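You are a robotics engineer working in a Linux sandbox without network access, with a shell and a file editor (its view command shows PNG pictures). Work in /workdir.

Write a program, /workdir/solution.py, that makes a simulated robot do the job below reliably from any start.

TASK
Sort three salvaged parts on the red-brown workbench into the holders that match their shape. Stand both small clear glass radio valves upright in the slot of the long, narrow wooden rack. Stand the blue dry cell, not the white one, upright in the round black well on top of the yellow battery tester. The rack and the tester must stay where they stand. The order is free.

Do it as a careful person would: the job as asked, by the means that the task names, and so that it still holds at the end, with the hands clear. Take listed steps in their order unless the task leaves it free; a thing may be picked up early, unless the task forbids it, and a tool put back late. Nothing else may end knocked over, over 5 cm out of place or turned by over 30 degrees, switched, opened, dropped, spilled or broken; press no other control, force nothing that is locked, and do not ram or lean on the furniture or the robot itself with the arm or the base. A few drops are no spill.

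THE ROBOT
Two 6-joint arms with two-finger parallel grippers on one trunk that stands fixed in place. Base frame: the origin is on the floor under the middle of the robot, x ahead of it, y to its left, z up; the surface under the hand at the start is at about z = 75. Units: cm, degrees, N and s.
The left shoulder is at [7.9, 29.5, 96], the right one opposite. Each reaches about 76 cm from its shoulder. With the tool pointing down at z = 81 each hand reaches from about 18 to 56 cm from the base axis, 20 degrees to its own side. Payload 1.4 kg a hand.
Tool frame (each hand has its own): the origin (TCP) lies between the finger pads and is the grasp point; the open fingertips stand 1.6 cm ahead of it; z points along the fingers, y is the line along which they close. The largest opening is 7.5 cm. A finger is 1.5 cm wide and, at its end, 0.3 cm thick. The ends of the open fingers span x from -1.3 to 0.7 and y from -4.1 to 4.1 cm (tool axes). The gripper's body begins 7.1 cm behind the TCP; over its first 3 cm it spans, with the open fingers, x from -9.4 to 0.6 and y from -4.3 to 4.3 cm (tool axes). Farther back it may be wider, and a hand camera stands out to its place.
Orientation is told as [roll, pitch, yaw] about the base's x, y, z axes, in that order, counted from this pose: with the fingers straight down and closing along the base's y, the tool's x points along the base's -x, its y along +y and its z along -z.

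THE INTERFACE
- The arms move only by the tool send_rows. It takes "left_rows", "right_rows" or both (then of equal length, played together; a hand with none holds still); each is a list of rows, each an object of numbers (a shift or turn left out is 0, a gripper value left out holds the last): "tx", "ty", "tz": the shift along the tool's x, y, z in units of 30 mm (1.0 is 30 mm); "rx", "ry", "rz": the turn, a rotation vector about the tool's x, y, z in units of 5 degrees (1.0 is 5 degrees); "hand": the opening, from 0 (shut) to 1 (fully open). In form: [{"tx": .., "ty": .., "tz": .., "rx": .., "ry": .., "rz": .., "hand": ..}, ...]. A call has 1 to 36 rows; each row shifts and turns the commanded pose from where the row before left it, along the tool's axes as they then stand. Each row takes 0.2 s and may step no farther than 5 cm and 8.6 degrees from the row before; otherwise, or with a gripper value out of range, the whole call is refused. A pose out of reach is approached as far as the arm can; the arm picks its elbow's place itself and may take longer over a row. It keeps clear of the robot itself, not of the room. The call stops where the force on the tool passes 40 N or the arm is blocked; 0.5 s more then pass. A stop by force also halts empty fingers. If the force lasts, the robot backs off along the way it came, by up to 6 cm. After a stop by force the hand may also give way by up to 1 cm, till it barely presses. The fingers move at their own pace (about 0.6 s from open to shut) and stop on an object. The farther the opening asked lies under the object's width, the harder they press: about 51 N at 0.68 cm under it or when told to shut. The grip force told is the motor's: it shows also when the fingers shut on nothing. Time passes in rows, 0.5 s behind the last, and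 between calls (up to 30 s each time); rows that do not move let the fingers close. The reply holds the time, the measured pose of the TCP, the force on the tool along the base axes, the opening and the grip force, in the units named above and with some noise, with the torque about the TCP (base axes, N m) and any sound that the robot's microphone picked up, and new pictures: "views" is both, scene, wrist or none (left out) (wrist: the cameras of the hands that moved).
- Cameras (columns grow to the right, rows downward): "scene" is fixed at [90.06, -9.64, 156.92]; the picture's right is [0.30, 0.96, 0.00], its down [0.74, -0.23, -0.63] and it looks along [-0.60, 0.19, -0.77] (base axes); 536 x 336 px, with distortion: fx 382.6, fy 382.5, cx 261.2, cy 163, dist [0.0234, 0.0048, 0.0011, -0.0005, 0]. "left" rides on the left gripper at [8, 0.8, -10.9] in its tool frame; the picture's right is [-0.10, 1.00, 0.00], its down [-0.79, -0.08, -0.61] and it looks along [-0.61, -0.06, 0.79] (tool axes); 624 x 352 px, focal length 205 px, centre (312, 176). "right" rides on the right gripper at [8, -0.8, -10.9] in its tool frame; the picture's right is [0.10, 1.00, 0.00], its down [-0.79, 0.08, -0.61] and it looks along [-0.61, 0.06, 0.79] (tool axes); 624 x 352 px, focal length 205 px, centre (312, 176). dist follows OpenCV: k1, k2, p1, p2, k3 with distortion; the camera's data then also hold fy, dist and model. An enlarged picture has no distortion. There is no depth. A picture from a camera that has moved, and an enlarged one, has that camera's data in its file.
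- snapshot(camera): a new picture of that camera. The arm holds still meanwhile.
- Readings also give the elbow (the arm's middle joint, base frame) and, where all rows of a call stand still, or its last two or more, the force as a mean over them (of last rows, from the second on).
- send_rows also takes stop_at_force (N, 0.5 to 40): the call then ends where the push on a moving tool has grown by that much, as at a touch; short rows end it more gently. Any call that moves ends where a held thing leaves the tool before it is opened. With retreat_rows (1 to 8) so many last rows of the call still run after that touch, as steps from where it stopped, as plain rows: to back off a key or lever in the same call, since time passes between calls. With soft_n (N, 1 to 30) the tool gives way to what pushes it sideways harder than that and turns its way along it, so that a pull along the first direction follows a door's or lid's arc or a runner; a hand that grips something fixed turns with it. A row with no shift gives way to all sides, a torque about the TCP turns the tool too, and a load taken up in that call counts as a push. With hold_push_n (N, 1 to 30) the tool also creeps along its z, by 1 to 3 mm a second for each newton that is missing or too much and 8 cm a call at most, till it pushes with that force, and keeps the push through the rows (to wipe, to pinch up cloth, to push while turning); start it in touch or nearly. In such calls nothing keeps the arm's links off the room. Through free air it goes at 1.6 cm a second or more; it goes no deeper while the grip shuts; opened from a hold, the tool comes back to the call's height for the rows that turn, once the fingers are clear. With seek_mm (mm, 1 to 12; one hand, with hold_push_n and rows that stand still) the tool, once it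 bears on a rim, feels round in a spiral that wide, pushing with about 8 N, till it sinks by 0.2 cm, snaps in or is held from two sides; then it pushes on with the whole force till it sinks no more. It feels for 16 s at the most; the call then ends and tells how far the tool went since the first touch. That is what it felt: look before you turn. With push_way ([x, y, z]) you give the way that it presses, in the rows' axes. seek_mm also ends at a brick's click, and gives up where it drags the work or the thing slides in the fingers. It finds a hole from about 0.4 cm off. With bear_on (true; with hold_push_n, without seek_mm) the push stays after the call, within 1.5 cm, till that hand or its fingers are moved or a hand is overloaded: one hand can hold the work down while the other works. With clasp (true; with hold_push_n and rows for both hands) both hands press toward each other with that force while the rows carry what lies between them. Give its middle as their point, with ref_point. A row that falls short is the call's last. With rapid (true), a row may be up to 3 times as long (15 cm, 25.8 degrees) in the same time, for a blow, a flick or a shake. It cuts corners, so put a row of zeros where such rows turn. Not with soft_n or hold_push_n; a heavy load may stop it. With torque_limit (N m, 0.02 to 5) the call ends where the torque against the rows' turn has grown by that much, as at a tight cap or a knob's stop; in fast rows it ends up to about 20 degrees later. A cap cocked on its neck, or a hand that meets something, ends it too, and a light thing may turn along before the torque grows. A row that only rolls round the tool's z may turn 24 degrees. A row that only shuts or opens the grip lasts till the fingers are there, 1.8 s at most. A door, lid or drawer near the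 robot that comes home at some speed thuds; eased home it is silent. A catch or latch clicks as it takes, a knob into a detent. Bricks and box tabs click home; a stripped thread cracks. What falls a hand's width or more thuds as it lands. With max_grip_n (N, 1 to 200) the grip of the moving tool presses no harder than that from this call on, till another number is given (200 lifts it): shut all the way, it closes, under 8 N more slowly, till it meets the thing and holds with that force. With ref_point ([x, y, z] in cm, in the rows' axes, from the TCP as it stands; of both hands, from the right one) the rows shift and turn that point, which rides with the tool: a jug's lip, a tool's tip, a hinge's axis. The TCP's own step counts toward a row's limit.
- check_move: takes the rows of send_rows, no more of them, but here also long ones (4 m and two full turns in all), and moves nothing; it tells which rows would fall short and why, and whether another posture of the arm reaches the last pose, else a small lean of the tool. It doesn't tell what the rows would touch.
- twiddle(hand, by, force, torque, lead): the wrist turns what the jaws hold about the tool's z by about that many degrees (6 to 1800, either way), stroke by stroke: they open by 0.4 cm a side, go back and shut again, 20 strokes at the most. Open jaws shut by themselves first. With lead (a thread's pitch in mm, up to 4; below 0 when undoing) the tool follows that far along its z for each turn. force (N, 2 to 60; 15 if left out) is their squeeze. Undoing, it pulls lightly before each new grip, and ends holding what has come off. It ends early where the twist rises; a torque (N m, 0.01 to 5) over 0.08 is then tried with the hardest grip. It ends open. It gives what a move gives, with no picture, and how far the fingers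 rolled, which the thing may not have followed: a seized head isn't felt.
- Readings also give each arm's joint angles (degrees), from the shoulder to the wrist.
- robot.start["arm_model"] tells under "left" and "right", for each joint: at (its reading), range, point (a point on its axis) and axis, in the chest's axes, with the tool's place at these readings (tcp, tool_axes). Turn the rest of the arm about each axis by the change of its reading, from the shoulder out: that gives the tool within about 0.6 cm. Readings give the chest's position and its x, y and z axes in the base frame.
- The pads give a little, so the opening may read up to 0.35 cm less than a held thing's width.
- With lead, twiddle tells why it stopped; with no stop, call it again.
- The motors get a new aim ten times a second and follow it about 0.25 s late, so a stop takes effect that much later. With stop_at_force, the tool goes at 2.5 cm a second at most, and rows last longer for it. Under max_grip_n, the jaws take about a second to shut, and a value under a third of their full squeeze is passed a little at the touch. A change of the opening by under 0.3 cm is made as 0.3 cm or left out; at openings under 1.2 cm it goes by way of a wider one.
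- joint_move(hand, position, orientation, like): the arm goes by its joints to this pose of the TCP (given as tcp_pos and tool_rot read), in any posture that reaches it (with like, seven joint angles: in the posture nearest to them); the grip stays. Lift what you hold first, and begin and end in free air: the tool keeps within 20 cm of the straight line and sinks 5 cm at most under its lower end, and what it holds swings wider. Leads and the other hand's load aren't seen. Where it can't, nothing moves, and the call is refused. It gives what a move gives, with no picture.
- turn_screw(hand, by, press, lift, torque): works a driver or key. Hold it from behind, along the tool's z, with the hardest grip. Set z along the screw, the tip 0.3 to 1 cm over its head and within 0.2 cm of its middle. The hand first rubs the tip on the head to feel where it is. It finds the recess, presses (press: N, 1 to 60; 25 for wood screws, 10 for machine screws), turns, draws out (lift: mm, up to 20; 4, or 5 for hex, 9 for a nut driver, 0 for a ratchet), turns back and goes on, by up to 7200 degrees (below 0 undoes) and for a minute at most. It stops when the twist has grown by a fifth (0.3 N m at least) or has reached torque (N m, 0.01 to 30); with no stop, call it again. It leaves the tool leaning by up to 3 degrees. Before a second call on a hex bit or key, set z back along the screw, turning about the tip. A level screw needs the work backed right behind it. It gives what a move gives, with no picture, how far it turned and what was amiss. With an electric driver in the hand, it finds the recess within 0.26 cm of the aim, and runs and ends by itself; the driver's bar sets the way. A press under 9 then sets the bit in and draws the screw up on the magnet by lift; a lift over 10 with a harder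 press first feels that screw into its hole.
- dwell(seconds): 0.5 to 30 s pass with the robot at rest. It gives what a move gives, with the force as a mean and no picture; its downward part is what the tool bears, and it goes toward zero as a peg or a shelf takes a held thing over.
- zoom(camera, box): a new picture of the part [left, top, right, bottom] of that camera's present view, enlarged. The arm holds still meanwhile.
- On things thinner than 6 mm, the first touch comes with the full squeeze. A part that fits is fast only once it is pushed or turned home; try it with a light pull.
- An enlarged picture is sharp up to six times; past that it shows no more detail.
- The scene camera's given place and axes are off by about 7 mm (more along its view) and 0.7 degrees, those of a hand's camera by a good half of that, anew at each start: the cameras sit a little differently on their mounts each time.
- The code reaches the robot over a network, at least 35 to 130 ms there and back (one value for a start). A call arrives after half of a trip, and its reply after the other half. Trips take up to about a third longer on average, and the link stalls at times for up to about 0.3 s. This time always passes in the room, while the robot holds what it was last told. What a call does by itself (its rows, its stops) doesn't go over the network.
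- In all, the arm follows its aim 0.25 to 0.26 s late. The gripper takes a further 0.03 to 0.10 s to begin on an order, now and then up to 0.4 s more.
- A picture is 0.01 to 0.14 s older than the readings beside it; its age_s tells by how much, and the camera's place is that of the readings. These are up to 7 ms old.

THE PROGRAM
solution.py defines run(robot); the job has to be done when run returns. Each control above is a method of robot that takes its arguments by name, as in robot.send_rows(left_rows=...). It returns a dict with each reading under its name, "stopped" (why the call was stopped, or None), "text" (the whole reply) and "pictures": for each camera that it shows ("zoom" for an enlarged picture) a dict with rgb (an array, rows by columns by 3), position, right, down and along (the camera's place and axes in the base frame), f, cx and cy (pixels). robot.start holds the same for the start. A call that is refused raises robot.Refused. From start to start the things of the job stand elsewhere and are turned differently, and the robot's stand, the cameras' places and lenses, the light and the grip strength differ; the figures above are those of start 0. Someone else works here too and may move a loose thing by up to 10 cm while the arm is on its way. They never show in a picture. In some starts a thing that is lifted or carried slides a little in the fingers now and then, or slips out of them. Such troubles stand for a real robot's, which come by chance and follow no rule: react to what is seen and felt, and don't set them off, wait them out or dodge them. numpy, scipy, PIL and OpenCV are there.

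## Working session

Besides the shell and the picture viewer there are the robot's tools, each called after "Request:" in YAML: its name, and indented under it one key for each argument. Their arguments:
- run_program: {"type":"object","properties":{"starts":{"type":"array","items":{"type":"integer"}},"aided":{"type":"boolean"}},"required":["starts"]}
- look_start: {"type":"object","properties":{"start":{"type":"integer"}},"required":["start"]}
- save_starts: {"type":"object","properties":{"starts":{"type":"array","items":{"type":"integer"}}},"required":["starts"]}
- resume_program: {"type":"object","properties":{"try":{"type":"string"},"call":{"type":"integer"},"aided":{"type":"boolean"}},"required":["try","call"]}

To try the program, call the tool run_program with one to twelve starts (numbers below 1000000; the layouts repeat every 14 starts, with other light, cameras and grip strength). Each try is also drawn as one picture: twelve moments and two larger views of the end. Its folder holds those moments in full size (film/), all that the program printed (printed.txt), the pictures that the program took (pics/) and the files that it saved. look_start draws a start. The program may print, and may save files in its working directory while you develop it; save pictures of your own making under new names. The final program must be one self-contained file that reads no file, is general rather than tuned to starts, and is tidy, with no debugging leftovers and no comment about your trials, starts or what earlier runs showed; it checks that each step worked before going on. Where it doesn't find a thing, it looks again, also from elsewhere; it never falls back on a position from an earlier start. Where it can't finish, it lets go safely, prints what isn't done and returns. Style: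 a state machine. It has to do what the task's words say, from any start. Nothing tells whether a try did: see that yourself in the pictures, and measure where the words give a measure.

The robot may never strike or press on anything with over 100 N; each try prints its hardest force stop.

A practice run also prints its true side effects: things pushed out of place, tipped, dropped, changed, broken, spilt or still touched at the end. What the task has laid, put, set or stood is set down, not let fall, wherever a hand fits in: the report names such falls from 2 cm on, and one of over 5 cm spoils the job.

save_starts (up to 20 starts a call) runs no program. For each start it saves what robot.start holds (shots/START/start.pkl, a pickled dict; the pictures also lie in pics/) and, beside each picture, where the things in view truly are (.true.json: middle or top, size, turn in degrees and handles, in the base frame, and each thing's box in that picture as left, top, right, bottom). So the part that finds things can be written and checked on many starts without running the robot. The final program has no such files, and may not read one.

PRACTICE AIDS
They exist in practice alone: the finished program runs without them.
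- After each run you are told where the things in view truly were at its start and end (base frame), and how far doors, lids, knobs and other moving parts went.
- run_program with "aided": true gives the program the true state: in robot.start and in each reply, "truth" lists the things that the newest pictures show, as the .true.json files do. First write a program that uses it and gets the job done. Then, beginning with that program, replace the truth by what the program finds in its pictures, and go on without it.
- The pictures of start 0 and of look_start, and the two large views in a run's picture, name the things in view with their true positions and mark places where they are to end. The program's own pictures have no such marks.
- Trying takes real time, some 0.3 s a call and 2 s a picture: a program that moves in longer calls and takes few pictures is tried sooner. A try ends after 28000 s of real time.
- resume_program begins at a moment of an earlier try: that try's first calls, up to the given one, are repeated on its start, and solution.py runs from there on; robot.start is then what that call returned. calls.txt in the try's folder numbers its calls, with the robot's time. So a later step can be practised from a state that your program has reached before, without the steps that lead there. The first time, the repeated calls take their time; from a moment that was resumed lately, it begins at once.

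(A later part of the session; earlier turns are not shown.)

Request:
run_program:
  starts: [100,101,102,103,104,105,106,107,108,109,110,111]
  aided: false

```text
start 100: the program ran to its end; ended at 219 s after 192 calls; force stops 0; side effects: none; picture: runs/022_start100/film.png
truly, at the start (base frame, cm): preamp valve middle [49.5, 2.0, 77.7], turned -95.0 degrees; valve rack top [53.7, -1.4, 75.5], turned 45.0 degrees; output valve middle [38.7, -2.2, 77.7], turned -111.0 degrees; dry cell middle [32.1, -5.4, 77.4], turned 150.0 degrees; battery tester well top [46.5, -20.3, 78.0], turned -135.0 degrees; battery tester test button middle [44.0, -22.8, 78.3], slid to -0.0 (shut 0.0, open 0.2); dry cell middle [40.3, -33.2, 77.4], turned -15.0 degrees; watch head middle [29.7, -35.5, 75.9], turned -124.0 degrees; battery tester middle [47.4, -23.3, 77.3], turned -135.0 degrees; watch head middle [24.0, -41.2, 75.9], turned -135.0 degrees; watch bracelet middle [32.5, -44.2, 75.8], turned -47.0 degrees; valve rack middle [53.7, -1.4, 75.9], turned 45.0 degrees; watch tray middle [23.7, -47.7, 75.6], turned -135.0 degrees; watch head middle [18.4, -46.8, 75.9], turned -124.0 degrees; cherry bench middle drawer middle [36.6, -11.8, 64.2], slid to 0.0 (shut 0.0, open 32.0); cross screwdriver middle [41.0, -52.3, 76.5], turned 50.0 degrees
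truly, at the end (base frame, cm): preamp valve middle [57.0, 1.6, 78.2], turned -79.0 degrees; valve rack top [53.7, -1.4, 75.5], turned 45.0 degrees; output valve middle [51.7, -3.4, 78.2], turned -133.0 degrees; dry cell middle [46.6, -20.2, 80.4], turned 120.0 degrees; battery tester well top [46.5, -20.3, 78.0], turned -135.0 degrees; watch head middle [29.7, -35.5, 75.9], turned -124.0 degrees; watch head middle [24.0, -41.2, 75.9], turned -135.0 degrees; watch bracelet middle [32.5, -44.2, 75.8], turned -47.0 degrees; dry cell middle [40.3, -33.2, 77.4], turned -15.0 degrees; watch tray middle [23.7, -47.7, 75.6], turned -135.0 degrees; watch head middle [18.4, -46.8, 75.9], turned -124.0 degrees; watch bracelet middle [23.3, -53.4, 75.8], turned -47.0 degrees; cross screwdriver middle [41.0, -52.3, 76.5], turned 50.0 degrees; battery tester test button middle [44.0, -22.8, 78.3], slid to -0.0 (shut 0.0, open 0.2); battery tester middle [47.4, -23.3, 77.3], turned -135.0 degrees; ultrasonic cleaner start button middle [47.5, -57.4, 78.2], slid to -0.0 (shut 0.0, open 0.2)
truly, parts that move: battery tester test button slides from 0 (shut) to 2 (open) mm: -0 at the start, -0 to -0 on the way, -0 at the end; cherry bench middle drawer slides from 0 (shut) to 320 (open) mm: 0 at the start, 0 to 0 on the way, 0 at the end; ultrasonic cleaner start button slides from 0 (shut) to 2 (open) mm: -0 at the start, -0 to -0 on the way, -0 at the end; ultrasonic cleaner lid turns from 0 (shut) to 100 (open) degrees: -0 at the start, -0 to -0 on the way, -0 at the end

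start 101: the program ran to its end; ended at 227 s after 196 calls; force stops 0; side effects: none; picture: runs/022_start101/film.png
truly, at the start (base frame, cm): preamp valve middle [52.5, 13.8, 77.7], turned 145.0 degrees; valve rack top [60.8, 5.7, 75.5], turned 45.0 degrees; output valve middle [48.1, 5.4, 77.7], turned 52.0 degrees; dry cell middle [42.4, -9.9, 77.4], turned -45.0 degrees; battery tester well top [53.5, -13.2, 78.0], turned -135.0 degrees; battery tester test button middle [51.1, -15.7, 78.3], slid to -0.0 (shut 0.0, open 0.2); watch head middle [36.8, -28.4, 75.9], turned -124.0 degrees; dry cell middle [47.4, -26.1, 77.4], turned -15.0 degrees; battery tester middle [54.5, -16.2, 77.3], turned -135.0 degrees; watch head middle [31.1, -34.1, 75.9], turned -135.0 degrees; watch bracelet middle [39.6, -37.1, 75.8], turned -47.0 degrees; cherry bench middle drawer middle [43.6, -4.7, 64.2], slid to 0.0 (shut 0.0, open 32.0); watch head middle [25.5, -39.7, 75.9], turned -124.0 degrees; watch tray middle [30.8, -40.6, 75.6], turned -135.0 degrees; valve rack middle [60.8, 5.7, 75.9], turned 45.0 degrees; watch bracelet middle [30.4, -46.3, 75.8], turned -47.0 degrees
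truly, at the end (base frame, cm): preamp valve middle [64.4, 8.9, 78.2], turned 147.0 degrees; valve rack top [60.8, 5.7, 75.5], turned 45.0 degrees; output valve middle [59.4, 3.7, 78.2], turned 56.0 degrees; dry cell middle [53.7, -13.1, 80.4], turned -55.0 degrees; battery tester well top [53.5, -13.2, 78.0], turned -135.0 degrees; watch head middle [25.5, -39.7, 75.9], turned -124.0 degrees; watch head middle [31.1, -34.1, 75.9], turned -135.0 degrees; watch tray middle [30.8, -40.6, 75.6], turned -135.0 degrees; watch bracelet middle [30.4, -46.3, 75.8], turned -47.0 degrees; watch head middle [19.8, -45.4, 75.9], turned -145.0 degrees; watch bracelet middle [39.6, -37.1, 75.8], turned -47.0 degrees; watch head middle [36.8, -28.4, 75.9], turned -124.0 degrees; cross screwdriver middle [48.1, -45.2, 76.5], turned 50.0 degrees; dry cell middle [47.4, -26.1, 77.4], turned -15.0 degrees; timegrapher start button middle [29.2, -63.1, 77.8], slid to -0.0 (shut 0.0, open 0.2); timegrapher lift angle knob middle [25.3, -67.0, 78.3], turned to 90.0 degrees (shut 0.0, open 180.0)
truly, parts that move: battery tester test button slides from 0 (shut) to 2 (open) mm: -0 at the start, -0 to -0 on the way, -0 at the end; cherry bench middle drawer slides from 0 (shut) to 320 (open) mm: 0 at the start, 0 to 0 on the way, 0 at the end; ultrasonic cleaner start button slides from 0 (shut) to 2 (open) mm: -0 at the start, -0 to -0 on the way, -0 at the end; ultrasonic cleaner lid turns from 0 (shut) to 100 (open) degrees: -0 at the start, -0 to -0 on the way, -0 at the end; timegrapher start button slides from 0 (shut) to 2 (open) mm: -0 at the start, -0 to -0 on the way, -0 at the end; timegrapher lift angle knob turns from 0 (shut) to 180 (open) degrees: 90 at the start, 90 to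 90 on the way, 90 at the end

start 102: the program ran to its end; ended at 255 s after 218 calls; force stops 0; side effects: none; picture: runs/022_start102/film.png
truly, at the start (base frame, cm): preamp valve middle [71.3, 16.6, 77.7], turned 28.0 degrees; valve rack top [60.8, 5.7, 75.5], turned 45.0 degrees; output valve middle [46.6, 17.7, 77.7], turned -124.0 degrees; dry cell middle [41.7, -13.2, 77.4], turned 148.0 degrees; battery tester well top [53.5, -13.2, 78.0], turned -135.0 degrees; watch head middle [36.8, -28.4, 75.9], turned -124.0 degrees; battery tester test button middle [51.1, -15.7, 78.3], slid to -0.0 (shut 0.0, open 0.2); watch head middle [31.1, -34.1, 75.9], turned -135.0 degrees; dry cell middle [47.4, -26.2, 77.4], turned -15.0 degrees; battery tester middle [54.4, -16.3, 77.3], turned -135.0 degrees; watch head middle [25.5, -39.7, 75.9], turned -124.0 degrees; watch bracelet middle [39.5, -37.2, 75.8], turned -47.0 degrees; watch tray middle [30.8, -40.7, 75.6], turned -135.0 degrees; cherry bench middle drawer middle [43.6, -4.7, 64.2], slid to 0.0 (shut 0.0, open 32.0); watch head middle [19.8, -45.4, 75.9], turned -145.0 degrees
truly, at the end (base frame, cm): preamp valve middle [64.5, 9.1, 78.2], turned 18.0 degrees; valve rack top [60.8, 5.7, 75.5], turned 45.0 degrees; output valve middle [59.0, 3.6, 78.2], turned -136.0 degrees; dry cell middle [53.7, -13.2, 80.4], turned 139.0 degrees; battery tester well top [53.5, -13.2, 78.0], turned -135.0 degrees; watch head middle [25.5, -39.7, 75.9], turned -124.0 degrees; watch head middle [31.1, -34.1, 75.9], turned -135.0 degrees; watch tray middle [30.8, -40.7, 75.6], turned -135.0 degrees; watch bracelet middle [30.3, -46.4, 75.8], turned -47.0 degrees; watch head middle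 [19.8, -45.4, 75.9], turned -145.0 degrees; watch bracelet middle [39.5, -37.2, 75.8], turned -47.0 degrees; watch head middle [36.8, -28.4, 75.9], turned -124.0 degrees; cross screwdriver middle [48.1, -45.3, 76.5], turned 50.0 degrees; dry cell middle [47.4, -26.2, 77.4], turned -15.0 degrees; timegrapher start button middle [29.2, -63.1, 77.8], slid to -0.0 (shut 0.0, open 0.2); timegrapher lift angle knob middle [25.2, -67.0, 78.3], turned to 90.0 degrees (shut 0.0, open 180.0)
truly, parts that move: battery tester test button slides from 0 (shut) to 2 (open) mm: -0 at the start, -0 to -0 on the way, -0 at the end; cherry bench middle drawer slides from 0 (shut) to 320 (open) mm: 0 at the start, 0 to 0 on the way, 0 at the end; demagnetiser button slides from 0 (shut) to 2 (open) mm: -0 at the start, -0 to -0 on the way, -0 at the end; ultrasonic cleaner start button slides from 0 (shut) to 2 (open) mm: -0 at the start, -0 to -0 on the way, -0 at the end; record cleaner fluid pump slides from 0 (shut) to 8 (open) mm: -0 at the start, -0 to -0 on the way, -0 at the end; cherry bench left drawer slides from 0 (shut) to 320 (open) mm: 0 at the start, 0 to 0 on the way, 0 at the end; timegrapher start button slides from 0 (shut) to 2 (open) mm: -0 at the start, -0 to -0 on the way, -0 at the end; timegrapher lift angle knob turns from 0 (shut) to 180 (open) degrees: 90 at the start, 90 to 90 on the way, 90 at the end

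start 103: the program ran to its end; ended at 248 s after 227 calls; force stops 0; side effects: none; picture: runs/022_start103/film.png
truly, at the start (base frame, cm): preamp valve middle [55.5, 24.1, 77.7], turned 40.0 degrees; valve rack top [64.3, 9.2, 75.5], turned 45.0 degrees; output valve middle [55.4, 16.0, 77.7], turned 161.0 degrees; dry cell middle [39.9, -10.5, 77.4], turned 134.0 degrees; battery tester well top [57.1, -9.7, 78.0], turned -135.0 degrees; watch head middle [40.3, -24.9, 75.9], turned -124.0 degrees; watch head middle [34.6, -30.5, 75.9], turned -135.0 degrees; dry cell middle [50.9, -22.6, 77.4], turned -15.0 degrees; battery tester test button middle [54.6, -12.2, 78.3], slid to -0.0 (shut 0.0, open 0.2); watch head middle [29.0, -36.2, 75.9], turned -124.0 degrees; watch bracelet middle [43.1, -33.6, 75.8], turned -47.0 degrees; watch tray middle [34.3, -37.1, 75.6], turned -135.0 degrees; battery tester middle [58.0, -12.7, 77.3], turned -135.0 degrees; watch head middle [23.3, -41.9, 75.9], turned -145.0 degrees; watch bracelet middle [33.9, -42.8, 75.8], turned -47.0 degrees; cherry bench middle drawer middle [47.2, -1.2, 64.2], slid to 0.0 (shut 0.0, open 32.0)
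truly, at the end (base frame, cm): preamp valve middle [68.3, 12.8, 78.2], turned 20.0 degrees; valve rack top [64.3, 9.2, 75.5], turned 45.0 degrees; output valve middle [63.1, 7.3, 78.2], turned 156.0 degrees; dry cell middle [57.2, -9.6, 80.4], turned 125.0 degrees; battery tester well top [57.1, -9.7, 78.0], turned -135.0 degrees; watch head middle [29.0, -36.2, 75.9], turned -124.0 degrees; watch head middle [23.3, -41.9, 75.9], turned -145.0 degrees; watch bracelet middle [33.9, -42.8, 75.8], turned -47.0 degrees; watch tray middle [34.3, -37.1, 75.6], turned -135.0 degrees; watch head middle [34.6, -30.5, 75.9], turned -135.0 degrees; watch bracelet middle [43.1, -33.6, 75.8], turned -47.0 degrees; watch head middle [40.3, -24.9, 75.9], turned -124.0 degrees; timegrapher start button middle [32.7, -59.6, 77.8], slid to -0.0 (shut 0.0, open 0.2); camera battery middle [14.1, -53.7, 76.0], turned -115.0 degrees; cross screwdriver middle [51.6, -41.7, 76.5], turned 50.0 degrees; timegrapher lift angle knob middle [28.8, -63.4, 78.3], turned to 90.0 degrees (shut 0.0, open 180.0)
truly, parts that move: battery tester test button slides from 0 (shut) to 2 (open) mm: -0 at the start, -0 to -0 on the way, -0 at the end; cherry bench middle drawer slides from 0 (shut) to 320 (open) mm: 0 at the start, 0 to 0 on the way, 0 at the end; timegrapher start button slides from 0 (shut) to 2 (open) mm: -0 at the start, -0 to -0 on the way, -0 at the end; timegrapher lift angle knob turns from 0 (shut) to 180 (open) degrees: 90 at the start, 90 to 90 on the way, 90 at the end

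start 104: the program ran to its end; ended at 229 s after 218 calls; force stops 0; side effects: none; picture: runs/022_start104/film.png
truly, at the start (base frame, cm): preamp valve middle [49.4, 9.4, 77.7], turned -169.0 degrees; valve rack top [57.3, -4.9, 75.5], turned 45.0 degrees; output valve middle [46.1, 5.2, 77.7], turned 105.0 degrees; dry cell middle [48.2, -15.0, 77.4], turned -40.0 degrees; battery tester well top [50.0, -23.8, 78.0], turned -135.0 degrees; battery tester test button middle [47.5, -26.3, 78.3], slid to -0.0 (shut 0.0, open 0.2); battery tester middle [50.9, -26.9, 77.3], turned -135.0 degrees; dry cell middle [43.8, -36.8, 77.4], turned -15.0 degrees; watch head middle [33.2, -39.0, 75.9], turned -124.0 degrees; cherry bench middle drawer middle [40.1, -15.3, 64.2], slid to 0.0 (shut 0.0, open 32.0); watch head middle [27.6, -44.7, 75.9], turned -135.0 degrees; valve rack middle [57.3, -4.9, 75.9], turned 45.0 degrees; watch bracelet middle [36.0, -47.8, 75.8], turned -47.0 degrees; fuzz circuit board clamped in its holder middle [65.1, -12.7, 76.6], turned -135.0 degrees; watch tray middle [27.2, -51.3, 75.6], turned -135.0 degrees; watch head middle [21.9, -50.3, 75.9], turned -124.0 degrees
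truly, at the end (base frame, cm): preamp valve middle [60.3, -2.4, 78.2], turned -174.0 degrees; valve rack top [57.3, -5.0, 75.5], turned 45.0 degrees; output valve middle [55.5, -6.6, 78.2], turned 90.0 degrees; dry cell middle [50.1, -23.8, 80.4], turned -87.0 degrees; battery tester well top [50.0, -23.8, 78.0], turned -135.0 degrees; watch head middle [33.2, -39.0, 75.9], turned -124.0 degrees; watch head middle [27.6, -44.7, 75.9], turned -135.0 degrees; watch bracelet middle [36.0, -47.8, 75.8], turned -47.0 degrees; dry cell middle [43.8, -36.8, 77.4], turned -15.0 degrees; watch head middle [21.9, -50.3, 75.9], turned -124.0 degrees; watch tray middle [27.2, -51.3, 75.6], turned -135.0 degrees; watch bracelet middle [26.8, -57.0, 75.8], turned -47.0 degrees; battery tester test button middle [47.5, -26.3, 78.3], slid to -0.0 (shut 0.0, open 0.2); watch head middle [16.3, -56.0, 75.9], turned -145.0 degrees; cross screwdriver middle [44.5, -55.9, 76.5], turned 50.0 degrees; battery tester middle [50.9, -26.9, 77.3], turned -135.0 degrees
truly, parts that move: battery tester test button slides from 0 (shut) to 2 (open) mm: -0 at the start, -0 to -0 on the way, -0 at the end; cherry bench middle drawer slides from 0 (shut) to 320 (open) mm: 0 at the start, 0 to 0 on the way, 0 at the end; cherry bench left drawer slides from 0 (shut) to 320 (open) mm: 0 at the start, 0 to 0 on the way, 0 at the end; valve tester test button slides from 0 (shut) to 2 (open) mm: -0 at the start, -0 to -0 on the way, -0 at the end

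start 105: the program ran to its end; ended at 221 s after 198 calls; force stops 0; side effects: none; picture: runs/022_start105/film.png
truly, at the start (base frame, cm): preamp valve middle [54.2, 19.7, 77.7], turned -76.0 degrees; valve rack top [53.7, -1.4, 75.5], turned 45.0 degrees; output valve middle [47.1, 10.5, 77.7], turned 91.0 degrees; dry cell middle [33.2, -2.8, 77.4], turned 91.0 degrees; battery tester well top [46.5, -20.3, 78.0], turned -135.0 degrees; battery tester test button middle [44.0, -22.8, 78.3], slid to -0.0 (shut 0.0, open 0.2); battery tester middle [47.4, -23.3, 77.3], turned -135.0 degrees; dry cell middle [40.3, -33.2, 77.4], turned -15.0 degrees; watch head middle [29.7, -35.5, 75.9], turned -124.0 degrees; watch head middle [24.0, -41.2, 75.9], turned -135.0 degrees; cherry bench middle drawer middle [36.6, -11.8, 64.2], slid to 0.0 (shut 0.0, open 32.0); valve rack middle [53.7, -1.4, 75.9], turned 45.0 degrees; watch bracelet middle [32.5, -44.2, 75.8], turned -47.0 degrees; fuzz circuit board clamped in its holder middle [61.5, -9.2, 76.6], turned -135.0 degrees; watch tray middle [23.7, -47.7, 75.6], turned -135.0 degrees; watch head middle [18.4, -46.8, 75.9], turned -124.0 degrees
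truly, at the end (base frame, cm): preamp valve middle [57.6, 2.1, 78.2], turned -93.0 degrees; valve rack top [53.7, -1.4, 75.5], turned 45.0 degrees; output valve middle [52.2, -3.3, 78.2], turned 80.0 degrees; dry cell middle [46.6, -20.2, 80.4], turned 57.0 degrees; battery tester well top [46.5, -20.3, 78.0], turned -135.0 degrees; watch head middle [29.7, -35.5, 75.9], turned -124.0 degrees; watch head middle [24.0, -41.2, 75.9], turned -135.0 degrees; watch bracelet middle [32.5, -44.2, 75.8], turned -47.0 degrees; dry cell middle [40.3, -33.2, 77.4], turned -15.0 degrees; watch tray middle [23.7, -47.7, 75.6], turned -135.0 degrees; watch head middle [18.4, -46.8, 75.9], turned -124.0 degrees; watch bracelet middle [23.3, -53.4, 75.8], turned -47.0 degrees; battery tester test button middle [44.0, -22.8, 78.3], slid to -0.0 (shut 0.0, open 0.2); cross screwdriver middle [41.0, -52.3, 76.5], turned 50.0 degrees; watch head middle [12.7, -52.5, 75.9], turned -145.0 degrees; battery tester middle [47.4, -23.3, 77.3], turned -135.0 degrees
truly, parts that move: battery tester test button slides from 0 (shut) to 2 (open) mm: -0 at the start, -0 to -0 on the way, -0 at the end; cherry bench middle drawer slides from 0 (shut) to 320 (open) mm: 0 at the start, 0 to 0 on the way, 0 at the end; ultrasonic cleaner start button slides from 0 (shut) to 2 (open) mm: -0 at the start, -0 to -0 on the way, -0 at the end; cherry bench left drawer slides from 0 (shut) to 320 (open) mm: 0 at the start, 0 to 0 on the way, 0 at the end

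start 106: the program ran to its end; ended at 249 s after 205 calls; force stops 0; side effects: none; picture: runs/022_start106/film.png
truly, at the start (base frame, cm): preamp valve middle [53.2, 7.1, 77.7], turned 116.0 degrees; valve rack top [60.8, -1.4, 75.5], turned 45.0 degrees; output valve middle [52.8, 16.0, 77.7], turned -179.0 degrees; dry cell middle [51.1, -3.8, 77.4], turned 50.0 degrees; battery tester well top [53.5, -20.3, 78.0], turned -135.0 degrees; battery tester test button middle [51.1, -22.8, 78.3], slid to -0.0 (shut 0.0, open 0.2); watch head middle [36.8, -35.5, 75.9], turned -124.0 degrees; battery tester middle [54.4, -23.3, 77.3], turned -135.0 degrees; dry cell middle [47.4, -33.2, 77.4], turned -15.0 degrees; cherry bench middle drawer middle [43.6, -11.8, 64.2], slid to 0.0 (shut 0.0, open 32.0); watch head middle [31.1, -41.2, 75.9], turned -135.0 degrees; valve rack middle [60.8, -1.4, 75.9], turned 45.0 degrees; watch bracelet middle [39.5, -44.2, 75.8], turned -47.0 degrees; watch head middle [25.5, -46.8, 75.9], turned -124.0 degrees; watch tray middle [30.8, -47.7, 75.6], turned -135.0 degrees; fuzz circuit board clamped in its holder middle [68.6, -9.2, 76.6], turned -135.0 degrees
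truly, at the end (base frame, cm): preamp valve middle [60.2, -2.2, 78.2], turned 109.0 degrees; valve rack top [60.8, -1.4, 75.5], turned 45.0 degrees; output valve middle [56.5, -6.0, 78.2], turned 161.0 degrees; dry cell middle [53.7, -20.3, 80.4], turned 63.0 degrees; battery tester well top [53.5, -20.3, 78.0], turned -135.0 degrees; watch head middle [31.1, -41.2, 75.9], turned -135.0 degrees; watch head middle [36.8, -35.5, 75.9], turned -124.0 degrees; watch head middle [25.5, -46.8, 75.9], turned -124.0 degrees; watch tray middle [30.8, -47.7, 75.6], turned -135.0 degrees; watch bracelet middle [39.5, -44.2, 75.8], turned -47.0 degrees; watch bracelet middle [30.3, -53.4, 75.8], turned -47.0 degrees; watch head middle [19.8, -52.5, 75.9], turned -145.0 degrees; dry cell middle [47.4, -33.2, 77.4], turned -15.0 degrees; cross screwdriver middle [48.1, -52.3, 76.5], turned 50.0 degrees; battery tester test button middle [51.1, -22.8, 78.3], slid to -0.0 (shut 0.0, open 0.2); battery tester middle [54.4, -23.3, 77.3], turned -135.0 degrees
truly, parts that move: battery tester test button slides from 0 (shut) to 2 (open) mm: -0 at the start, -0 to -0 on the way, -0 at the end; cherry bench middle drawer slides from 0 (shut) to 320 (open) mm: 0 at the start, 0 to 0 on the way, 0 at the end; cherry bench left drawer slides from 0 (shut) to 320 (open) mm: 0 at the start, 0 to 0 on the way, 0 at the end; valve tester type knob turns from 0 (shut) to 180 (open) degrees: 0 at the start, 0 to 0 on the way, 0 at the end

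start 107: the program ran to its end; ended at 320 s after 251 calls; force stops 0; side effects: none; picture: runs/022_start107/film.png
truly, at the start (base frame, cm): preamp valve middle [32.5, 7.1, 77.7], turned 131.0 degrees; valve rack top [47.4, 14.8, 75.5], turned 135.0 degrees; output valve middle [35.9, -5.4, 77.7], turned -8.0 degrees; dry cell middle [64.3, -13.4, 77.4], turned 94.0 degrees; battery tester well top [66.3, 7.6, 78.0], turned -45.0 degrees; valve rack middle [47.4, 14.8, 75.9], turned 135.0 degrees; fuzz circuit board clamped in its holder middle [55.2, 22.6, 76.6], turned -45.0 degrees; single record middle [40.0, 38.5, 75.1], turned 45.0 degrees; cherry bench middle drawer middle [57.8, -2.3, 64.2], slid to 0.0 (shut 0.0, open 32.0); record cleaner fluid pump middle [35.4, 54.4, 87.8], slid to -0.0 (shut 0.0, open 0.8); battery tester test button middle [68.7, 5.1, 78.3], slid to -0.0 (shut 0.0, open 0.2); battery tester middle [69.3, 8.5, 77.3], turned -45.0 degrees; felt polishing pad middle [21.2, 52.3, 77.3], turned 45.0 degrees
truly, at the end (base frame, cm): preamp valve middle [45.4, 16.8, 78.2], turned 151.0 degrees; valve rack top [47.4, 14.8, 75.5], turned 135.0 degrees; output valve middle [50.6, 11.6, 78.2], turned 19.0 degrees; dry cell middle [66.4, 7.5, 80.4], turned 117.0 degrees; battery tester well top [66.3, 7.6, 78.0], turned -45.0 degrees; record cleaner fluid pump middle [35.4, 54.4, 87.8], slid to -0.0 (shut 0.0, open 0.8); single record middle [40.0, 38.5, 75.1], turned 45.0 degrees; felt polishing pad middle [21.2, 52.3, 77.3], turned 45.0 degrees; record cleaner suction arm middle [47.7, 66.7, 90.4], turned to 0.0 degrees (shut 0.0, open 55.0); valve rack middle [47.4, 14.8, 75.9], turned 135.0 degrees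; fuzz circuit board clamped in its holder middle [55.2, 22.6, 76.6], turned -45.0 degrees; velvet record brush middle [8.5, 65.1, 76.7], turned 129.0 degrees; valve tester type knob middle [62.6, 52.0, 82.8], turned to 0.0 degrees (shut 0.0, open 180.0); record cleaner platter middle [30.8, 78.1, 88.1], turned to 0.0 degrees (shut 0.0, open 360.0); record cleaner middle [33.3, 75.7, 81.0], turned -45.0 degrees; valve tester test button middle [67.9, 45.9, 82.3], slid to -0.0 (shut 0.0, open 0.2)
truly, parts that move: cherry bench middle drawer slides from 0 (shut) to 320 (open) mm: 0 at the start, 0 to 0 on the way, 0 at the end; record cleaner fluid pump slides from 0 (shut) to 8 (open) mm: -0 at the start, -0 to -0 on the way, -0 at the end; battery tester test button slides from 0 (shut) to 2 (open) mm: -0 at the start, -0 to -0 on the way, -0 at the end; record cleaner suction arm turns from 0 (shut) to 55 (open) degrees: 0 at the start, 0 to 0 on the way, 0 at the end; valve tester type knob turns from 0 (shut) to 180 (open) degrees: 0 at the start, 0 to 0 on the way, 0 at the end; record cleaner platter turns from 0 (shut) to 360 (open) degrees: 0 at the start, 0 to 0 on the way, 0 at the end; valve tester test button slides from 0 (shut) to 2 (open) mm: -0 at the start, -0 to -0 on the way, -0 at the end

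start 108: the program ran to its end; ended at 280 s after 237 calls; force stops 0; side effects: none; picture: runs/022_start108/film.png
truly, at the start (base frame, cm): preamp valve middle [57.9, 19.6, 77.7], turned -161.0 degrees; valve rack top [60.8, -1.4, 75.5], turned 45.0 degrees; output valve middle [50.1, 7.2, 77.7], turned -27.0 degrees; dry cell middle [37.1, -5.6, 77.4], turned 12.0 degrees; battery tester well top [53.5, -20.3, 78.0], turned -135.0 degrees; battery tester test button middle [51.1, -22.7, 78.3], slid to -0.0 (shut 0.0, open 0.2); watch head middle [36.8, -35.5, 75.9], turned -124.0 degrees; battery tester middle [54.5, -23.3, 77.3], turned -135.0 degrees; dry cell middle [47.4, -33.2, 77.4], turned -15.0 degrees; cherry bench middle drawer middle [43.6, -11.8, 64.2], slid to 0.0 (shut 0.0, open 32.0); watch head middle [31.1, -41.1, 75.9], turned -135.0 degrees; valve rack middle [60.8, -1.4, 75.9], turned 45.0 degrees; watch bracelet middle [39.6, -44.2, 75.8], turned -47.0 degrees; watch head middle [25.5, -46.8, 75.9], turned -124.0 degrees; fuzz circuit board clamped in its holder middle [68.6, -9.2, 76.6], turned -135.0 degrees; watch tray middle [30.8, -47.7, 75.6], turned -135.0 degrees
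truly, at the end (base frame, cm): preamp valve middle [63.2, 0.4, 78.2], turned -176.0 degrees; valve rack top [60.8, -1.4, 75.5], turned 45.0 degrees; output valve middle [57.8, -4.4, 78.2], turned -39.0 degrees; dry cell middle [53.6, -20.2, 80.4], turned -14.0 degrees; battery tester well top [53.5, -20.3, 78.0], turned -135.0 degrees; watch head middle [31.1, -41.1, 75.9], turned -135.0 degrees; watch head middle [36.8, -35.5, 75.9], turned -124.0 degrees; watch head middle [25.5, -46.8, 75.9], turned -124.0 degrees; watch tray middle [30.8, -47.7, 75.6], turned -135.0 degrees; watch bracelet middle [39.6, -44.2, 75.8], turned -47.0 degrees; watch bracelet middle [30.4, -53.4, 75.8], turned -47.0 degrees; watch head middle [19.8, -52.5, 75.9], turned -145.0 degrees; dry cell middle [47.4, -33.2, 77.4], turned -15.0 degrees; cross screwdriver middle [48.1, -52.3, 76.5], turned 50.0 degrees; battery tester test button middle [51.1, -22.7, 78.3], slid to -0.0 (shut 0.0, open 0.2); battery tester middle [54.5, -23.3, 77.3], turned -135.0 degrees
truly, parts that move: battery tester test button slides from 0 (shut) to 2 (open) mm: -0 at the start, -0 to -0 on the way, -0 at the end; cherry bench middle drawer slides from 0 (shut) to 320 (open) mm: 0 at the start, 0 to 0 on the way, 0 at the end; cherry bench left drawer slides from 0 (shut) to 320 (open) mm: 0 at the start, 0 to 0 on the way, 0 at the end; valve tester test button slides from 0 (shut) to 2 (open) mm: -0 at the start, -0 to -0 on the way, -0 at the end

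start 109: the program ran to its end; ended at 254 s after 223 calls; force stops 0; side effects: none; picture: runs/022_start109/film.png
truly, at the start (base frame, cm): preamp valve middle [68.8, 16.6, 77.7], turned -16.0 degrees; valve rack top [60.8, 5.7, 75.5], turned 45.0 degrees; output valve middle [54.7, 11.6, 77.7], turned 82.0 degrees; dry cell middle [52.3, 5.7, 77.4], turned 71.0 degrees; battery tester well top [53.5, -13.2, 78.0], turned -135.0 degrees; battery tester test button middle [51.1, -15.7, 78.3], slid to -0.0 (shut 0.0, open 0.2); watch head middle [36.8, -28.4, 75.9], turned -124.0 degrees; dry cell middle [47.4, -26.2, 77.4], turned -15.0 degrees; battery tester middle [54.4, -16.3, 77.3], turned -135.0 degrees; watch head middle [31.1, -34.1, 75.9], turned -135.0 degrees; cherry bench middle drawer middle [43.6, -4.7, 64.2], slid to 0.0 (shut 0.0, open 32.0); watch bracelet middle [39.5, -37.2, 75.8], turned -47.0 degrees; valve rack middle [60.8, 5.7, 75.9], turned 45.0 degrees; watch head middle [25.5, -39.7, 75.9], turned -124.0 degrees; watch tray middle [30.8, -40.7, 75.6], turned -135.0 degrees; fuzz circuit board clamped in its holder middle [68.6, -2.1, 76.6], turned -135.0 degrees
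truly, at the end (base frame, cm): preamp valve middle [63.9, 8.4, 78.2], turned -23.0 degrees; valve rack top [60.8, 5.7, 75.5], turned 45.0 degrees; output valve middle [59.4, 3.8, 78.2], turned 64.0 degrees; dry cell middle [53.7, -13.1, 80.4], turned 44.0 degrees; battery tester well top [53.5, -13.2, 78.0], turned -135.0 degrees; watch head middle [25.5, -39.7, 75.9], turned -124.0 degrees; watch head middle [31.1, -34.1, 75.9], turned -135.0 degrees; watch tray middle [30.8, -40.7, 75.6], turned -135.0 degrees; watch bracelet middle [30.3, -46.4, 75.8], turned -47.0 degrees; watch head middle [19.8, -45.4, 75.9], turned -145.0 degrees; watch bracelet middle [39.5, -37.2, 75.8], turned -47.0 degrees; watch head middle [36.8, -28.4, 75.9], turned -124.0 degrees; cross screwdriver middle [48.1, -45.3, 76.5], turned 50.0 degrees; dry cell middle [47.4, -26.2, 77.4], turned -15.0 degrees; timegrapher start button middle [29.2, -63.1, 77.8], slid to -0.0 (shut 0.0, open 0.2); timegrapher lift angle knob middle [25.2, -67.0, 78.3], turned to 90.0 degrees (shut 0.0, open 180.0)
truly, parts that move: battery tester test button slides from 0 (shut) to 2 (open) mm: -0 at the start, -0 to -0 on the way, -0 at the end; cherry bench middle drawer slides from 0 (shut) to 320 (open) mm: 0 at the start, 0 to 0 on the way, 0 at the end; ultrasonic cleaner start button slides from 0 (shut) to 2 (open) mm: -0 at the start, -0 to -0 on the way, -0 at the end; ultrasonic cleaner lid turns from 0 (shut) to 100 (open) degrees: -0 at the start, -0 to -0 on the way, -0 at the end; cherry bench left drawer slides from 0 (shut) to 320 (open) mm: 0 at the start, 0 to 0 on the way, 0 at the end; timegrapher start button slides from 0 (shut) to 2 (open) mm: -0 at the start, -0 to -0 on the way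, -0 at the end; timegrapher lift angle knob turns from 0 (shut) to 180 (open) degrees: 90 at the start, 90 to 90 on the way, 90 at the end

start 110: the program ran to its end; ended at 290 s after 217 calls; force stops 0; side effects: none; picture: runs/022_start110/film.png
truly, at the start (base frame, cm): preamp valve middle [71.6, 13.8, 77.7], turned -67.0 degrees; valve rack top [64.3, 2.1, 75.5], turned 45.0 degrees; output valve middle [48.6, 6.9, 77.7], turned 96.0 degrees; dry cell middle [33.3, -7.1, 77.4], turned -135.0 degrees; battery tester well top [57.1, -16.8, 78.0], turned -135.0 degrees; watch head middle [40.3, -32.0, 75.9], turned -124.0 degrees; battery tester test button middle [54.6, -19.2, 78.3], slid to -0.0 (shut 0.0, open 0.2); dry cell middle [50.9, -29.7, 77.4], turned -15.0 degrees; watch head middle [34.6, -37.6, 75.9], turned -135.0 degrees; battery tester middle [58.0, -19.8, 77.3], turned -135.0 degrees; cherry bench middle drawer middle [47.2, -8.3, 64.2], slid to 0.0 (shut 0.0, open 32.0); watch bracelet middle [43.1, -40.7, 75.8], turned -47.0 degrees; watch head middle [29.0, -43.3, 75.9], turned -124.0 degrees; watch tray middle [34.3, -44.2, 75.6], turned -135.0 degrees; valve rack middle [64.3, 2.1, 75.9], turned 45.0 degrees; watch head middle [23.3, -48.9, 75.9], turned -145.0 degrees
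truly, at the end (base frame, cm): preamp valve middle [65.3, 2.6, 78.2], turned -80.0 degrees; valve rack top [64.3, 2.1, 75.5], turned 45.0 degrees; output valve middle [60.6, -1.6, 78.2], turned 83.0 degrees; dry cell middle [57.2, -16.6, 80.4], turned -159.0 degrees; battery tester well top [57.1, -16.8, 78.0], turned -135.0 degrees; watch head middle [29.0, -43.3, 75.9], turned -124.0 degrees; watch head middle [34.6, -37.6, 75.9], turned -135.0 degrees; watch tray middle [34.3, -44.2, 75.6], turned -135.0 degrees; watch head middle [23.3, -48.9, 75.9], turned -145.0 degrees; watch head middle [40.3, -32.0, 75.9], turned -124.0 degrees; watch bracelet middle [33.9, -49.9, 75.8], turned -47.0 degrees; watch bracelet middle [43.1, -40.7, 75.8], turned -47.0 degrees; dry cell middle [50.9, -29.7, 77.4], turned -15.0 degrees; cross screwdriver middle [51.6, -48.8, 76.5], turned 50.0 degrees; camera battery middle [14.1, -60.8, 76.0], turned -115.0 degrees; timegrapher start button middle [32.7, -66.7, 77.8], slid to -0.0 (shut 0.0, open 0.2)
truly, parts that move: battery tester test button slides from 0 (shut) to 2 (open) mm: -0 at the start, -0 to -0 on the way, -0 at the end; cherry bench middle drawer slides from 0 (shut) to 320 (open) mm: 0 at the start, 0 to 0 on the way, 0 at the end; timegrapher start button slides from 0 (shut) to 2 (open) mm: -0 at the start, -0 to -0 on the way, -0 at the end; valve tester test button slides from 0 (shut) to 2 (open) mm: -0 at the start, -0 to -0 on the way, -0 at the end; cherry bench left drawer slides from 0 (shut) to 320 (open) mm: 0 at the start, 0 to 0 on the way, 0 at the end

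start 111: the program ran to its end; ended at 248 s after 221 calls; force stops 0; side effects: none; picture: runs/022_start111/film.png
truly, at the start (base frame, cm): preamp valve middle [67.8, 11.0, 77.7], turned 37.0 degrees; valve rack top [57.3, -4.9, 75.5], turned 45.0 degrees; output valve middle [43.2, -11.0, 77.7], turned -93.0 degrees; dry cell middle [46.8, -8.5, 77.4], turned 41.0 degrees; battery tester well top [50.0, -23.8, 78.0], turned -135.0 degrees; battery tester test button middle [47.5, -26.3, 78.3], slid to -0.0 (shut 0.0, open 0.2); dry cell middle [43.8, -36.8, 77.4], turned -15.0 degrees; watch head middle [33.2, -39.0, 75.9], turned -124.0 degrees; battery tester middle [50.9, -26.9, 77.3], turned -135.0 degrees; watch head middle [27.6, -44.7, 75.9], turned -135.0 degrees; watch bracelet middle [36.0, -47.8, 75.8], turned -47.0 degrees; cherry bench middle drawer middle [40.1, -15.3, 64.2], slid to 0.0 (shut 0.0, open 32.0); watch tray middle [27.2, -51.3, 75.6], turned -135.0 degrees; watch head middle [21.9, -50.3, 75.9], turned -124.0 degrees; valve rack middle [57.3, -4.9, 75.9], turned 45.0 degrees; fuzz circuit board clamped in its holder middle [65.1, -12.7, 76.6], turned -135.0 degrees
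truly, at the end (base frame, cm): preamp valve middle [60.2, -2.5, 78.2], turned 25.0 degrees; valve rack top [57.3, -4.9, 75.5], turned 45.0 degrees; output valve middle [55.2, -7.0, 78.2], turned -96.0 degrees; dry cell middle [50.1, -23.8, 80.4], turned 46.0 degrees; battery tester well top [50.0, -23.8, 78.0], turned -135.0 degrees; watch head middle [33.2, -39.0, 75.9], turned -124.0 degrees; watch head middle [27.6, -44.7, 75.9], turned -135.0 degrees; watch bracelet middle [36.0, -47.8, 75.8], turned -47.0 degrees; dry cell middle [43.8, -36.8, 77.4], turned -15.0 degrees; watch head middle [21.9, -50.3, 75.9], turned -124.0 degrees; watch tray middle [27.2, -51.3, 75.6], turned -135.0 degrees; watch bracelet middle [26.8, -57.0, 75.8], turned -47.0 degrees; battery tester test button middle [47.5, -26.3, 78.3], slid to -0.0 (shut 0.0, open 0.2); watch head middle [16.3, -56.0, 75.9], turned -145.0 degrees; cross screwdriver middle [44.5, -55.9, 76.5], turned 50.0 degrees; battery tester middle [50.9, -26.9, 77.3], turned -135.0 degrees
truly, parts that move: battery tester test button slides from 0 (shut) to 2 (open) mm: -0 at the start, -0 to -0 on the way, -0 at the end; cherry bench middle drawer slides from 0 (shut) to 320 (open) mm: 0 at the start, 0 to 0 on the way, 0 at the end; valve tester test button slides from 0 (shut) to 2 (open) mm: -0 at the start, -0 to -0 on the way, -0 at the end; record cleaner fluid pump slides from 0 (shut) to 8 (open) mm: -0 at the start, -0 to -0 on the way, -0 at the end; cherry bench left drawer slides from 0 (shut) to 320 (open) mm: 0 at the start, 0 to 0 on the way, 0 at the end
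```

```bash
cd /workdir; for d in runs/022_*; do echo "== $d: $(wc -c < $d/printed.txt) bytes"; cat $d/printed.txt | head -5; done; ls runs/022_start103 runs/022_start103/film
python3 - <<'E'
import numpy as np
D={100:((53.7,-1.4,45),(57.0,1.6),(51.7,-3.4),(46.5,-20.3),(46.6,-20.2)),
101:((60.8,5.7,45),(64.4,8.9),(59.4,3.7),(53.5,-13.2),(53.7,-13.1)),
102:((60.8,5.7,45),(64.5,9.1),(59.0,3.6),(53.5,-13.2),(53.7,-13.2)),
103:((64.3,9.2,45),(68.3,12.8),(63.1,7.3),(57.1,-9.7),(57.2,-9.6)),
104:((57.3,-5.0,45),(60.3,-2.4),(55.5,-6.6),(50.0,-23.8),(50.1,-23.8)),
105:((53.7,-1.4,45),(57.6,2.1),(52.2,-3.3),(46.5,-20.3),(46.6,-20.2)),
106:((60.8,-1.4,45),(60.2,-2.2),(56.5,-6.0),(53.5,-20.3),(53.7,-20.3)),
107:((47.4,14.8,135),(45.4,16.8),(50.6,11.6),(66.3,7.6),(66.4,7.5)),
108:((60.8,-1.4,45),(63.2,0.4),(57.8,-4.4),(53.5,-20.3),(53.6,-20.2)),
109:((60.8,5.7,45),(63.9,8.4),(59.4,3.8),(53.5,-13.2),(53.7,-13.1)),
110:((64.3,2.1,45),(65.3,2.6),(60.6,-1.6),(57.1,-16.8),(57.2,-16.6)),
111:((57.3,-4.9,45),(60.2,-2.5),(55.2,-7.0),(50.0,-23.8),(50.1,-23.8))}
for k,(r,a,b,w,c) in D.items():
    t=np.radians(r[2]);u=np.array([np.cos(t),np.sin(t)]);n=np.array([-u[1],u[0]])
    print(k,*["along %.1f across %.2f;"%((np.array(p)-r[:2])@u,(np.array(p)-r[:2])@n) for p in (a,b)],"cell %.2f"%np.hypot(*(np.array(w)-c)))
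E
```

```text
== runs/022_start100: 0 bytes
== runs/022_start101: 0 bytes
== runs/022_start102: 0 bytes
== runs/022_start103: 0 bytes
== runs/022_start104: 0 bytes
== runs/022_start105: 0 bytes
== runs/022_start106: 0 bytes
== runs/022_start107: 0 bytes
== runs/022_start108: 0 bytes
== runs/022_start109: 0 bytes
== runs/022_start110: 0 bytes
== runs/022_start111: 0 bytes
runs/022_start103:
calls.txt
film
film.png
pics
printed.txt
solution.py

runs/022_start103/film:
00_0s.png
01_24s.png
02_39s.png
03_61s.png
04_79s.png
05_104s.png
06_118s.png
07_142s.png
08_169s.png
09_199s.png
10_224s.png
11_248s.png
100 along 4.5 across -0.21; along -2.8 across -0.00; cell 0.14
101 along 4.8 across -0.28; along -2.4 across -0.42; cell 0.22
102 along 5.0 across -0.21; along -2.8 across -0.21; cell 0.20
103 along 5.4 across -0.28; along -2.2 across -0.49; cell 0.14
104 along 4.0 across -0.28; along -2.4 across 0.14; cell 0.10
105 along 5.2 across -0.28; along -2.4 across -0.28; cell 0.14
106 along -1.0 across -0.14; along -6.3 across -0.21; cell 0.20
107 along 2.8 across 0.00; along -4.5 across -0.00; cell 0.14
108 along 3.0 across -0.42; along -4.2 across -0.00; cell 0.14
109 along 4.1 across -0.28; along -2.3 across -0.35; cell 0.22
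110 along 1.1 across -0.35; along -5.2 across -0.00; cell 0.22
111 along 3.7 across -0.35; along -3.0 across -0.00; cell 0.10
```

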